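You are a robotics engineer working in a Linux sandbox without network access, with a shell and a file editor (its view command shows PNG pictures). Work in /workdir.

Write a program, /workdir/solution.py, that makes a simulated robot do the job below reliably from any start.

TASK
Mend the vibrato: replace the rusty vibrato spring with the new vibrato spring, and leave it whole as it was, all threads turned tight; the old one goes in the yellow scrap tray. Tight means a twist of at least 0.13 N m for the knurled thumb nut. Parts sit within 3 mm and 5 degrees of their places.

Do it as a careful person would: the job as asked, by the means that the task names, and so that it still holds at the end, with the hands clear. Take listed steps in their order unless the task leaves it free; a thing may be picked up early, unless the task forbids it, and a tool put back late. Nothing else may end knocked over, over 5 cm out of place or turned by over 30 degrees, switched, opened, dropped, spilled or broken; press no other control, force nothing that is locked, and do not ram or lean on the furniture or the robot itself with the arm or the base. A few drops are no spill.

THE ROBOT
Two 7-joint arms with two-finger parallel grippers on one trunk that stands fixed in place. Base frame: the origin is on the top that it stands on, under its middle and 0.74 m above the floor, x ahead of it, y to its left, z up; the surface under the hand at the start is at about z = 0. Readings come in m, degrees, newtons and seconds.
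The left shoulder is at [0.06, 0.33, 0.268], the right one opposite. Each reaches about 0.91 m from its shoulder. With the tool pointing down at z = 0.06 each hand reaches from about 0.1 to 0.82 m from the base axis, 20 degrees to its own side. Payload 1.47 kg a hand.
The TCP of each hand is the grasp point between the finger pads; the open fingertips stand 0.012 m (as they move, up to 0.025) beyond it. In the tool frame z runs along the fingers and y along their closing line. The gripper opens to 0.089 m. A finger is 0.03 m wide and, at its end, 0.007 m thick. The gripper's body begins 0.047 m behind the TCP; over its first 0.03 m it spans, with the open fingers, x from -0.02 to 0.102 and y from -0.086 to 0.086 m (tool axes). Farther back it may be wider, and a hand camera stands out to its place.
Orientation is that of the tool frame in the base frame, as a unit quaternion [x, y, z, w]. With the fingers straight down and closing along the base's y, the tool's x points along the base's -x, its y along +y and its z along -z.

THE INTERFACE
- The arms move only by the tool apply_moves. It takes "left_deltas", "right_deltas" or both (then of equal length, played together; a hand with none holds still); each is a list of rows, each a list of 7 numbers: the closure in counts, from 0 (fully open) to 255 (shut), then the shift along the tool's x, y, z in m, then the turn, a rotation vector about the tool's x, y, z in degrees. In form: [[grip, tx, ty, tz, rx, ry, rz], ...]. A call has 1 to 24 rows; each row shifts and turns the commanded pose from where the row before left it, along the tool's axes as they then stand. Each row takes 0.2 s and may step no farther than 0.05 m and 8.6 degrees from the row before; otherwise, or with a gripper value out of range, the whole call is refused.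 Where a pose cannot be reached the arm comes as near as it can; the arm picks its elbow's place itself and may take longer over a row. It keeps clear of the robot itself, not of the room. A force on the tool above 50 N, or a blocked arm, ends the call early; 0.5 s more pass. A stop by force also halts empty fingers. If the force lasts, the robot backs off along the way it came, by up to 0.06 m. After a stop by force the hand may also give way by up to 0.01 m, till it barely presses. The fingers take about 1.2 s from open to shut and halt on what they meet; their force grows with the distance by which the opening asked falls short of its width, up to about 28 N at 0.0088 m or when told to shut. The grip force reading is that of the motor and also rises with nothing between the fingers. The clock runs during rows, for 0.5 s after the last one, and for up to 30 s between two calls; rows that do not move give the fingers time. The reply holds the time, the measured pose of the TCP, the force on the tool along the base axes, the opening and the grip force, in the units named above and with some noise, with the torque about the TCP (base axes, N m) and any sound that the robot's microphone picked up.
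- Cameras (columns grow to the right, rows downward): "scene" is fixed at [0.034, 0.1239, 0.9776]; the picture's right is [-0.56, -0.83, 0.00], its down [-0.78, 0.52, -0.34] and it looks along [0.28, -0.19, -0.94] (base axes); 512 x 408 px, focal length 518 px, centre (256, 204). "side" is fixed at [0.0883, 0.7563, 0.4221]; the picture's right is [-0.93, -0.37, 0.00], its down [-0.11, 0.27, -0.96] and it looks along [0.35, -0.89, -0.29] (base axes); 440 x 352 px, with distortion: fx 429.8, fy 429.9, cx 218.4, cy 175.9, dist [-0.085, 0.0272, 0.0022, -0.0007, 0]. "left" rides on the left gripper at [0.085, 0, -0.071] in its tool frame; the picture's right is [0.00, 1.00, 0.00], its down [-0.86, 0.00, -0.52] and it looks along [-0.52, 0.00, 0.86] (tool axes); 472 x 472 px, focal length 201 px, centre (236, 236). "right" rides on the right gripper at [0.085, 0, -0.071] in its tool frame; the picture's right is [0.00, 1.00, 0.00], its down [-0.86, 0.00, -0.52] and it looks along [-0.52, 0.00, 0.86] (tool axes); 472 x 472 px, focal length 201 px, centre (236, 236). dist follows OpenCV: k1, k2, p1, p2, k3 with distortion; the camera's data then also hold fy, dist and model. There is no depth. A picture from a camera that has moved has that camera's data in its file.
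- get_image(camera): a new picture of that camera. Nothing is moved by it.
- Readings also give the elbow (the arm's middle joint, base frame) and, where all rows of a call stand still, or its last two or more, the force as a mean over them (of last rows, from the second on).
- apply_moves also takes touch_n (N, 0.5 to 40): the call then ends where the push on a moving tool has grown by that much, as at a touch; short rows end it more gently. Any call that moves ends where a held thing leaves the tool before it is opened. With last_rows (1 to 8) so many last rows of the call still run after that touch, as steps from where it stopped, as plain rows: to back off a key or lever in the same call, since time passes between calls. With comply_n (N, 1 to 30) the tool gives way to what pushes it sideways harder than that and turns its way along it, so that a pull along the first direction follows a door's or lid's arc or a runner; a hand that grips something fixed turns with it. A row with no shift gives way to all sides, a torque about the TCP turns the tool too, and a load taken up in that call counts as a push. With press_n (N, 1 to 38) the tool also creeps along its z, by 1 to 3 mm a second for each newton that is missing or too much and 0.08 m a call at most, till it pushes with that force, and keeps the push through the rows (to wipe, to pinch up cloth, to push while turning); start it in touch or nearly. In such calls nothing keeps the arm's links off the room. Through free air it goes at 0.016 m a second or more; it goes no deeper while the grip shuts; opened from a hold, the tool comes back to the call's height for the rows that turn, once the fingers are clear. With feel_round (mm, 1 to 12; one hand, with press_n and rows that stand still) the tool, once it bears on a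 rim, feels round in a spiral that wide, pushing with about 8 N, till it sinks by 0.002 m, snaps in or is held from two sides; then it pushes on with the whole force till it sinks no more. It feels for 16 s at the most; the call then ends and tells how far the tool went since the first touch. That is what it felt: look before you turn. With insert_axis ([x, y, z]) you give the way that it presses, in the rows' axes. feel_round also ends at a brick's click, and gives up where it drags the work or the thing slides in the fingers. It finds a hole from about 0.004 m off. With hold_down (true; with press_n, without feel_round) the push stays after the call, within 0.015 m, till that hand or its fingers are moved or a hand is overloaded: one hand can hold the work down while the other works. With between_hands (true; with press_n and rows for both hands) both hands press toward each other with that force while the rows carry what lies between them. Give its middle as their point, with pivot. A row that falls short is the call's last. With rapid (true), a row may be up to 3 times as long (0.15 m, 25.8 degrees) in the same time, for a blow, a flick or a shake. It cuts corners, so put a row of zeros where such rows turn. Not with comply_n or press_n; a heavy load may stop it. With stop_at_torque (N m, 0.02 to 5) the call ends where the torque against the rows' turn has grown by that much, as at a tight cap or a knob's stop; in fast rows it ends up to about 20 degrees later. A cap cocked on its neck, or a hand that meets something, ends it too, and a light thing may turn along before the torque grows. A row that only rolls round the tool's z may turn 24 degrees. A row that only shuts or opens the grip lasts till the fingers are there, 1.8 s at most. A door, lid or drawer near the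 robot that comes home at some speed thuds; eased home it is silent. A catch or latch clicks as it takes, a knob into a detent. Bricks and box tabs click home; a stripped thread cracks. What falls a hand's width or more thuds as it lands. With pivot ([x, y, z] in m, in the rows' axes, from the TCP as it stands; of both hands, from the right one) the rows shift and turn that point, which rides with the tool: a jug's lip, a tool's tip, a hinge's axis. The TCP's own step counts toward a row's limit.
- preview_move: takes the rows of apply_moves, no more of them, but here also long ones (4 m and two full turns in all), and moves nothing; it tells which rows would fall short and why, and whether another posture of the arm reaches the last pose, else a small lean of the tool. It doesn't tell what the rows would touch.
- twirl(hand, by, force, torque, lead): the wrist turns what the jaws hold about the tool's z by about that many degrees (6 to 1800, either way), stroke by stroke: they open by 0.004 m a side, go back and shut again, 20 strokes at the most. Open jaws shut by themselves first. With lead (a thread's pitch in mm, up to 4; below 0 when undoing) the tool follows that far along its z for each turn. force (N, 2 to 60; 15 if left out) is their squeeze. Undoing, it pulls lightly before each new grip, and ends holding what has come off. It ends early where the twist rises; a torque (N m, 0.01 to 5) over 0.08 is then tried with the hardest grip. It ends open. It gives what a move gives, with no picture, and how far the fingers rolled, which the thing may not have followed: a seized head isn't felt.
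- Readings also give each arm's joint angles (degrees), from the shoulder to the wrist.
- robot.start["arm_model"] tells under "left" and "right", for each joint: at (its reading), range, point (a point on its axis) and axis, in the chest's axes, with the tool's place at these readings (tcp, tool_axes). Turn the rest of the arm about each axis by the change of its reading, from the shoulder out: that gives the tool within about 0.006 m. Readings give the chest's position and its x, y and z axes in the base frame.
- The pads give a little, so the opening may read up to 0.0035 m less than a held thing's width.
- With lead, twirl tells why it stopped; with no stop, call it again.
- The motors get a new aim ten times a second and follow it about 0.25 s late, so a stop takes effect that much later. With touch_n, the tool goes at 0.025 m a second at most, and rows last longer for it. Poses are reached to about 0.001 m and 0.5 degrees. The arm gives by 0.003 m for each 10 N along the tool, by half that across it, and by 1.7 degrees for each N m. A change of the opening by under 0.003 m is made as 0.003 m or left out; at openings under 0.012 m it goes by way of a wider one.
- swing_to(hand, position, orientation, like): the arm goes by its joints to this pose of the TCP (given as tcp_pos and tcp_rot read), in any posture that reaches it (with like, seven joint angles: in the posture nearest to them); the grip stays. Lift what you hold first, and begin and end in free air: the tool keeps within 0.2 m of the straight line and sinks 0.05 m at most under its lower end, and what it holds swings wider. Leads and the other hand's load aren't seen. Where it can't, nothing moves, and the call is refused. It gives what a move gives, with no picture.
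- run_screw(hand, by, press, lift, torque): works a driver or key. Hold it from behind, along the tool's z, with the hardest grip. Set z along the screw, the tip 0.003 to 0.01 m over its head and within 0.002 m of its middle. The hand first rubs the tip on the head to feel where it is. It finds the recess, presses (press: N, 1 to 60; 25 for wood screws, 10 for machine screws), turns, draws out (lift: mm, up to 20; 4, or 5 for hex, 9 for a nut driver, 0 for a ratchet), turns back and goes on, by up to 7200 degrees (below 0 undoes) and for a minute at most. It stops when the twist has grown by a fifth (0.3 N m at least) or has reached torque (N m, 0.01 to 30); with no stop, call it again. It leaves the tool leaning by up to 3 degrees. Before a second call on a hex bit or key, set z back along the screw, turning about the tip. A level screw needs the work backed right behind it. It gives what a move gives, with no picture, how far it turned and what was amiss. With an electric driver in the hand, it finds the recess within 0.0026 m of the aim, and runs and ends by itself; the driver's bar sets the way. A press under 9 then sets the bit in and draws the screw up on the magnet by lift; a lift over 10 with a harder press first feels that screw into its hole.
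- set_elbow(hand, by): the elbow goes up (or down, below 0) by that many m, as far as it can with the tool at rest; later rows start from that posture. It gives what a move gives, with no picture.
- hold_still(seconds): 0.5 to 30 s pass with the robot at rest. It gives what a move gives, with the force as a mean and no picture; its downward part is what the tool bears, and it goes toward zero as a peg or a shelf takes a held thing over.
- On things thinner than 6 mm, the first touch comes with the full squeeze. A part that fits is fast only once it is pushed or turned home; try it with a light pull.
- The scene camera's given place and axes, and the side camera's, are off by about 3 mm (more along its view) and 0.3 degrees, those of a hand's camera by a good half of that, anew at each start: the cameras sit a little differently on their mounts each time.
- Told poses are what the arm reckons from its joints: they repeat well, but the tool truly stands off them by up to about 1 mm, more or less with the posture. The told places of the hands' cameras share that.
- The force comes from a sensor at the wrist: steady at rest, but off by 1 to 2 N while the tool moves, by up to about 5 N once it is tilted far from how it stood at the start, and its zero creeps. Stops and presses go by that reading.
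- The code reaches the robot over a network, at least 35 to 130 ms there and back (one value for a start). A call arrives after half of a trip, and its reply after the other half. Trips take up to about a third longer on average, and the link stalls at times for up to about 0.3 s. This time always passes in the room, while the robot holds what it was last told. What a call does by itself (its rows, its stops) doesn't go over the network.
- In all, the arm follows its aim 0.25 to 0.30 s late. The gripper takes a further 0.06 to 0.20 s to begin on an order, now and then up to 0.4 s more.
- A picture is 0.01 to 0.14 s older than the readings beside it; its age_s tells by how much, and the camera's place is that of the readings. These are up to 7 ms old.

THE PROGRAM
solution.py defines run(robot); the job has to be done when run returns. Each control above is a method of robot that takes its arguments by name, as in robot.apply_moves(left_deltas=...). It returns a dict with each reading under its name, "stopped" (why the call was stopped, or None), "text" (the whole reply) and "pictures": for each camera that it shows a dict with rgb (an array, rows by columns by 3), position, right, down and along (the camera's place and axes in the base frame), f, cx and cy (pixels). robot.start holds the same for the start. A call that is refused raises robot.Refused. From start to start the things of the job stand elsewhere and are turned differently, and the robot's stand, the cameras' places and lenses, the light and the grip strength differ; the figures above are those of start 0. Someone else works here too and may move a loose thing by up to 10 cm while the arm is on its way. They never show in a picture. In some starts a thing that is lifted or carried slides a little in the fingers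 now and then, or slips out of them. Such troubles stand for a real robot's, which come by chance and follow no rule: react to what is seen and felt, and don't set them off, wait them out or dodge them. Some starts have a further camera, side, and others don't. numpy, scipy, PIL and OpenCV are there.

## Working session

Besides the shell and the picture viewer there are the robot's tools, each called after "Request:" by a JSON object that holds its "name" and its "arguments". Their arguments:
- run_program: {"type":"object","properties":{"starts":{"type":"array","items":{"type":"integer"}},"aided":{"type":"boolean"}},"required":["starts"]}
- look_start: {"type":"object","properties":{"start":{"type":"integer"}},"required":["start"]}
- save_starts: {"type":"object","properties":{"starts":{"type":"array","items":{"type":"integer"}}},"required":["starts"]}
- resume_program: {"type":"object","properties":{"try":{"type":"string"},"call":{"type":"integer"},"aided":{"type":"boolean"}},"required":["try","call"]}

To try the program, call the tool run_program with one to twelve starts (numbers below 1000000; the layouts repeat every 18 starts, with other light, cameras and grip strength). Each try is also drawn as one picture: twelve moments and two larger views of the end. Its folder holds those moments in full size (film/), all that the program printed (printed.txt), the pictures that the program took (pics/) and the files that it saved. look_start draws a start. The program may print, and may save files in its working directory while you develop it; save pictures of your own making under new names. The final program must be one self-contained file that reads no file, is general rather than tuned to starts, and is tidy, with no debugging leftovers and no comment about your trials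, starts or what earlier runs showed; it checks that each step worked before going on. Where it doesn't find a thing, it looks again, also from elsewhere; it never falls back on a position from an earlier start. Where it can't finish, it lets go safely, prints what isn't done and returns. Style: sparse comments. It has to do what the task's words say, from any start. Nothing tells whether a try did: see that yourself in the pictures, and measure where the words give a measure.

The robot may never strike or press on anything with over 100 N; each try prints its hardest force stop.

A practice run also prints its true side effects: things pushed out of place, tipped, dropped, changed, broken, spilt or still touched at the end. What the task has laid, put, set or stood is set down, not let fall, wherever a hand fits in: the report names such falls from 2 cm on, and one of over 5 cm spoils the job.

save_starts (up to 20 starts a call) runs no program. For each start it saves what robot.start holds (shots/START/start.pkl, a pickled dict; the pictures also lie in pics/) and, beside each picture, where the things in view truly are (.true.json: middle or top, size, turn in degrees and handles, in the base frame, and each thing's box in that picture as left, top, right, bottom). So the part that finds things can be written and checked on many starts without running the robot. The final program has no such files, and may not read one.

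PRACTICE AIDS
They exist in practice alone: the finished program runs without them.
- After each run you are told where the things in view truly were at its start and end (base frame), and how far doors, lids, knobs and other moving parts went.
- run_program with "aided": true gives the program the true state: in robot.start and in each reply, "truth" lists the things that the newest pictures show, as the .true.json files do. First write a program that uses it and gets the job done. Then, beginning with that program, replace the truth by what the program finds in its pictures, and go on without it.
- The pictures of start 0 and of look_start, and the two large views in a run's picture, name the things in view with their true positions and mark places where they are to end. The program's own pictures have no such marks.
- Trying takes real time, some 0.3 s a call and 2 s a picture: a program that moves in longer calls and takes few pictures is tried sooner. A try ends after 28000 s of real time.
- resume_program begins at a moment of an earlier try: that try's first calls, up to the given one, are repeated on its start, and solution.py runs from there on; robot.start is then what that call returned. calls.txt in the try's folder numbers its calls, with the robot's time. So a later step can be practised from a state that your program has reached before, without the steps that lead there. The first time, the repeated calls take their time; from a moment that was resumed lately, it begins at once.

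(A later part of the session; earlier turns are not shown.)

```bash
cd /workdir; ls; ls dev; cat dev/hand0.py; cat dev/e5.py; cat dev/tri.py; cat dev/mont.py
```

```text
dev
m_left0.png
m_left1.png
m_scene0.png
m_scene1.png
pics
runs
shots
solution.py
start0
tab.py
v.png
base.py
e1.py
e2.py
e3.py
e4.py
e5.py
hand0.py
mont.py
tri.py
import numpy as np, cv2, pickle
from scipy.spatial.transform import Rotation as Rot
np.set_printoptions(suppress=True,precision=4)
LOG=open('log.txt','w')
def log(*a): print(*a,file=LOG,flush=True)
def pose(yaw,tilt=0.): return Rot.from_euler('z',yaw,degrees=True)*Rot.from_euler('y',180-tilt,degrees=True)
def counts(w): return float(np.interp(w,[0,.008,.0188,.026,.03,.04,.054,.0888],[252,230,200,180,170,140,100,0]))
class Hand:
    def __init__(s,robot,name):
        s.r=robot;s.n=name;s.side=1 if name=='left' else -1;s.last=robot.start;s.g=0;s.k=0;s.sync()
    def get(s,k): return s.last[s.n+'_'+k]
    @property
    def p(s): return np.array(s.get('tcp_pos'))
    @property
    def R(s): return Rot.from_quat(s.get('tcp_rot'))
    def sync(s):
        s.cp,s.cR=s.p,s.R
        y=s.R.apply([0,1,0]);yaw=np.degrees(np.arctan2(-y[0],y[1]))
        s.yaw=yaw+360*round((s.side*(s.get('joint angles')[6]+130)-yaw)/360)
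    def call(s,rows,**k):
        s.last=s.r.apply_moves(**{s.n+'_deltas':rows},**k);return s.last
    def go(s,p,yaw=None,tilt=0.,step=0.04,**k):
        p=np.array(p,float);yaw=s.yaw if yaw is None else yaw
        R=pose(yaw,tilt);turn=yaw-s.yaw
        rest=(s.cR.inv()*Rot.from_euler('z',-turn,degrees=True)*R).as_rotvec()
        n=int(max(1,np.ceil(np.linalg.norm(p-s.cp)/step),np.ceil((abs(turn)+np.degrees(np.linalg.norm(rest)))/8.4)))
        Rs=[Rot.from_euler('z',turn*i/n,degrees=True)*s.cR*Rot.from_rotvec(rest*i/n) for i in range(n+1)]
        rows=[[s.g]+a.inv().apply((p-s.cp)/n).tolist()+(a.inv()*b).as_rotvec(degrees=True).tolist() for a,b in zip(Rs,Rs[1:])]
        s.cp,s.cR,s.yaw=p,R,yaw
        for i in range(0,n,24):
            s.call(rows[i:i+24],**k)
            if s.last['stopped']:s.sync();break
        else:
            s.cp=s.cp+0.3*(s.p-s.cp);s.cR=s.cR*Rot.from_rotvec(0.3*(s.cR.inv()*s.R).as_rotvec())
        s.say('go %s'%p)
        return s.last['stopped']
    def fine(s,p,yaw=None):
        s.go(p,yaw)
        for i in range(3):
            if np.abs(p-s.p).max()<0.0004:break
            s.cp=s.cp+0.5*(s.p-s.cp);s.go(p)
    def up(s,z,**k): return s.go([s.cp[0],s.cp[1],z],**k)
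    def grip(s,w):
        s.g=255 if w<=0 else counts(w);s.call([[s.g,0,0,0,0,0,0]]);s.say('grip %s'%w)
    def say(s,t):
        ex=[l for l in s.last['text'].split('\n') if not l.startswith(('left_','right_','chest','time_s','left joints','right joints','stopped in','stops so far'))]
        log(s.n[0],s.last['time_s'],t,'| p',s.p,'F',s.get('contact_force'),'op',s.get('opening'),s.get('finger_force'),'J',[int(j) for j in s.get('joint angles')],(s.last['stopped'] or '')[:90],ex or '')
    def pic(s,name,cam=None):
        cam=cam or s.n
        r=s.r.get_image(camera=cam);p=r['pictures'][cam]
        cv2.imwrite(name+'.png',p['rgb'][:,:,::-1]);pickle.dump((p,r.get('truth'),{k:v for k,v in r.items() if k!='pictures'}),open(name+'.pkl','wb'))
        s.T={t['name']:t for t in r.get('truth',[])}
        return p
    def where(s,name,pic):
        s.pic(pic);t=s.T.get(name)
        if t is None: log('  TRUTH',pic,name,'not seen');return None
        log('  TRUTH',pic,name,t['centre'],t['yaw'],t['tilt'],'in tool',np.round(s.R.inv().apply(np.array(t['centre'])-s.p)*1000,1));return np.array(t['centre'])
NUT,WAS,ARM,OLD,NEW,TRAY='knurled thumb nut','fibre washer','vibrato arm','rusty vibrato spring','new vibrato spring','yellow scrap tray'
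def run(robot):
    L=Hand(robot,'left');R=Hand(robot,'right')
    T={t['name']:t for t in robot.start['truth']}
    S=np.array(T[NUT]['centre'])*[1,1,0]
    for H in (R,L):
        H.last=robot.swing_to(hand=H.n,position=[0.34,0.3*H.side,0.28],orientation=pose(90*H.side).as_quat().tolist(),like=[10,-45,0,135,0,88,-80]);H.sync();H.say('swing')
    def V(x,y,z):return np.array([x,y,z])
    def touch(H,p,step=0.002):return H.go(p,step=step,touch_n=3)
    def held(H,name,pic,ref=None):
        c=H.where(name,pic)
        if H.get('opening')<0.015 or c is None or np.linalg.norm(c-H.p)>0.06:
            print('LOST',name,pic);H.up(H.p[2]+0.03);H.pic('lost');H.pic('lost_scene','scene');raise StopIteration
        return c
    def insert(H,name,p,z0,z1,tag):
        H.fine(p+V(0,0,z0));held(H,name,tag+'_pre');touch(H,p+V(0,0,z1-0.003))
        if H.p[2]>z1+0.0015:
            print('feel',name,H.p[2]-z1)
            H.call([[H.g,0,0,0,0,0,0]]*2,press_n=8,feel_round=4);H.sync();H.say('feel');log(H.last['text'][-400:])
        H.where(name,tag+'_in')
    try:
        L.g=counts(0.04);L.go(S+V(0,0,0.15),90);L.go(S+V(0,0,0.115));L.fine(S+V(0,0,0.1005))
        for i in range(3):
            L.last=robot.twirl(hand='left',by=-1500,force=20,lead=-1.0);L.sync();L.say('twirl')
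            if 'come off' in (L.last['stopped'] or ''):break
        L.g=255;held(L,NUT,'n_off');L.up(0.125,step=0.01);held(L,NUT,'n_up')
        P=S+V(0.045,0.19,0)
        L.go(P+V(0,0,0.12),90);L.up(0.05);held(L,NUT,'n_low');touch(L,P+V(0,0,0.03));L.grip(0.036);L.up(0.06);L.where(NUT,'n_park');L.up(0.125)
        L.go(S+V(0,0,0.125));w=L.where(WAS,'w_see');S=w*[1,1,0];L.fine(S+V(0,0,0.093));L.grip(0.016);held(L,WAS,'w_grip');L.up(0.12,step=0.01);held(L,WAS,'w_up')
        Q=S+V(-0.010,0.18,0)
        L.go(Q+V(0,0,0.12));L.up(0.07);held(L,WAS,'w_low');L.fine(Q+V(0,0,0.052));touch(L,Q+V(0,0,0.039));L.grip(0.038);L.up(0.065);L.where(WAS,'w_park');L.up(0.125)
        L.go(S+V(0,0,0.12));L.where(ARM,'a_see');L.fine(S+V(0,0,0.087));L.grip(0);held(L,ARM,'a_grip');L.up(0.12,step=0.005);held(L,ARM,'a_up')
        A=S+V(0.11,0.155,0)
        L.go(A+V(0,0,0.12));L.up(0.05);held(L,ARM,'a_low');touch(L,A+V(0,0,0.03));L.grip(0.038);L.up(0.065);L.where(ARM,'a_park');L.up(0.15);L.go([0.36,0.3,0.22])
        R.g=counts(0.034);R.go(S+V(0,0,0.16),-90);R.go(S+V(0,0,0.115));o=R.where(OLD,'o_see');R.fine(o*[1,1,0]+V(0,0,0.072));R.grip(0);held(R,OLD,'o_grip');R.up(0.13,step=0.01);held(R,OLD,'o_up')
        R.pic('scene1','scene');t=np.array(R.T[TRAY]['centre'])*[1,1,0] if TRAY in R.T else np.array(T[TRAY]['centre'])*[1,1,0]
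        R.go(t+V(0,0,0.13));t=R.where(TRAY,'t_see')*[1,1,0];R.go(t+V(0,0,0.07));held(R,OLD,'o_low');touch(R,t+V(0,0,0.04));R.grip(0.034);R.up(0.1);R.where(OLD,'o_park');R.up(0.2)
        R.pic('scene2','scene');n=np.array(R.T.get(NEW,T[NEW])['centre'])
        R.go(n*[1,1,0]+V(0,0,0.15));n=R.where(NEW,'s_far');R.go(n+V(0,0,0.06));n=R.where(NEW,'s_see')
        if R.T[NEW]['tilt']>20:print('lying');return
        R.fine(n+V(0,0,0.023));R.grip(0);held(R,NEW,'s_grip');R.up(0.13);held(R,NEW,'s_up');R.go(S+V(0,0,0.13));held(R,NEW,'s_over');R.up(0.1,step=0.01)
        insert(R,NEW,S,0.085,0.072,'s');R.grip(0.034);R.up(0.12);R.where(NEW,'s_done');R.up(0.16);R.go([0.34,-0.3,0.25])
        L.go(A+V(0,0,0.15));a=L.where(ARM,'a2_far');A=a*[1,1,0]-V(0,0.043,0);L.go(A+V(0,0,0.065));L.where(ARM,'a2_see');L.fine(A+V(0,0,0.038));L.grip(0);held(L,ARM,'a2_grip');L.up(0.125);L.go(S+V(0,0,0.125));held(L,ARM,'a2_over')
        insert(L,ARM,S,0.113,0.087,'a2');L.grip(0.038);L.up(0.125);L.where(ARM,'a2_done')
        L.go(Q+V(0,0,0.125));Q=L.where(WAS,'w2_far')*[1,1,0];L.go(Q+V(0,0,0.065));L.where(WAS,'w2_see');L.fine(Q+V(0,0,0.042));L.grip(0.016);held(L,WAS,'w2_grip');L.up(0.125);L.go(S+V(0,0,0.125));held(L,WAS,'w2_over')
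        insert(L,WAS,S,0.11,0.093,'w2');L.grip(0.038);L.up(0.125);L.where(WAS,'w2_done')
        L.go(P+V(0,0,0.125));P=L.where(NUT,'n2_far')*[1,1,0];L.go(P+V(0,0,0.065));L.where(NUT,'n2_see');L.fine(P+V(0,0,0.039));L.grip(0);held(L,NUT,'n2_grip');L.up(0.13);L.go(S+V(0,0,0.13));held(L,NUT,'n2_over')
        insert(L,NUT,S,0.116,0.107,'n2')
        for i in range(3):
            L.last=robot.twirl(hand='left',by=1500,force=20,lead=1.0,torque=0.2);L.sync();L.say('twirl');L.where(NUT,'n3_%d'%i)
            if L.last['stopped']:break
        print(L.last['stopped']);L.g=counts(0.04);L.up(0.12);L.pic('end');L.up(0.2)
    except StopIteration: pass
import pickle,numpy as np,sys
def load(f): return pickle.load(open(f,'rb'))[0]
def ray(p,u,v):
    d=p['along']+p['right']*(u-p['cx'])/p['f']+p['down']*(v-p['cy'])/p['f'];return d
def onz(p,u,v,z):
    d=ray(p,u,v);return p['position']+d*(z-p['position'][2])/d[2]
def tri(obs):
    A=np.zeros((3,3));b=np.zeros(3)
    for p,u,v in obs:
        d=ray(p,u,v);d/=np.linalg.norm(d);M=np.eye(3)-np.outer(d,d);A+=M;b+=M@p['position']
    return np.linalg.solve(A,b)
def ortho(p,c,z,half,res=0.0001):
    import cv2
    n=int(2*half/res);g=(np.arange(n)-n/2+.5)*res
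    X=np.stack(list(np.broadcast_arrays(c[0]-g[:,None],c[1]-g[None,:]))+[np.full((n,n),z)],-1)-p['position']
    w=X@p['along']
    return cv2.remap(p['rgb'],(X@p['right']/w*p['f']+p['cx']-.5).astype('f'),(X@p['down']/w*p['f']+p['cy']-.5).astype('f'),cv2.INTER_CUBIC)
import sys,cv2,numpy as np
# mont.py out cols scale crop(x0,y0,x1,y1|-) files...
out,cols,sc,crop=sys.argv[1:5];cols=int(cols);sc=float(sc)
ims=[]
for f in sys.argv[5:]:
    im=cv2.imread(f)
    if crop!='-':
        x0,y0,x1,y1=map(int,crop.split(','));im=im[y0:y1,x0:x1]
    im=cv2.resize(im,None,fx=sc,fy=sc,interpolation=cv2.INTER_CUBIC)
    cv2.putText(im,'/'.join(f.split('/')[-2:])[:-4],(3,14),0,0.45,(0,255,255),1);ims.append(im)
h=max(i.shape[0] for i in ims);w=max(i.shape[1] for i in ims)
W=np.zeros((h*((len(ims)+cols-1)//cols),w*cols,3),np.uint8)
for k,i in enumerate(ims):W[k//cols*h:k//cols*h+i.shape[0],k%cols*w:k%cols*w+i.shape[1]]=i
cv2.imwrite(out,W)
```

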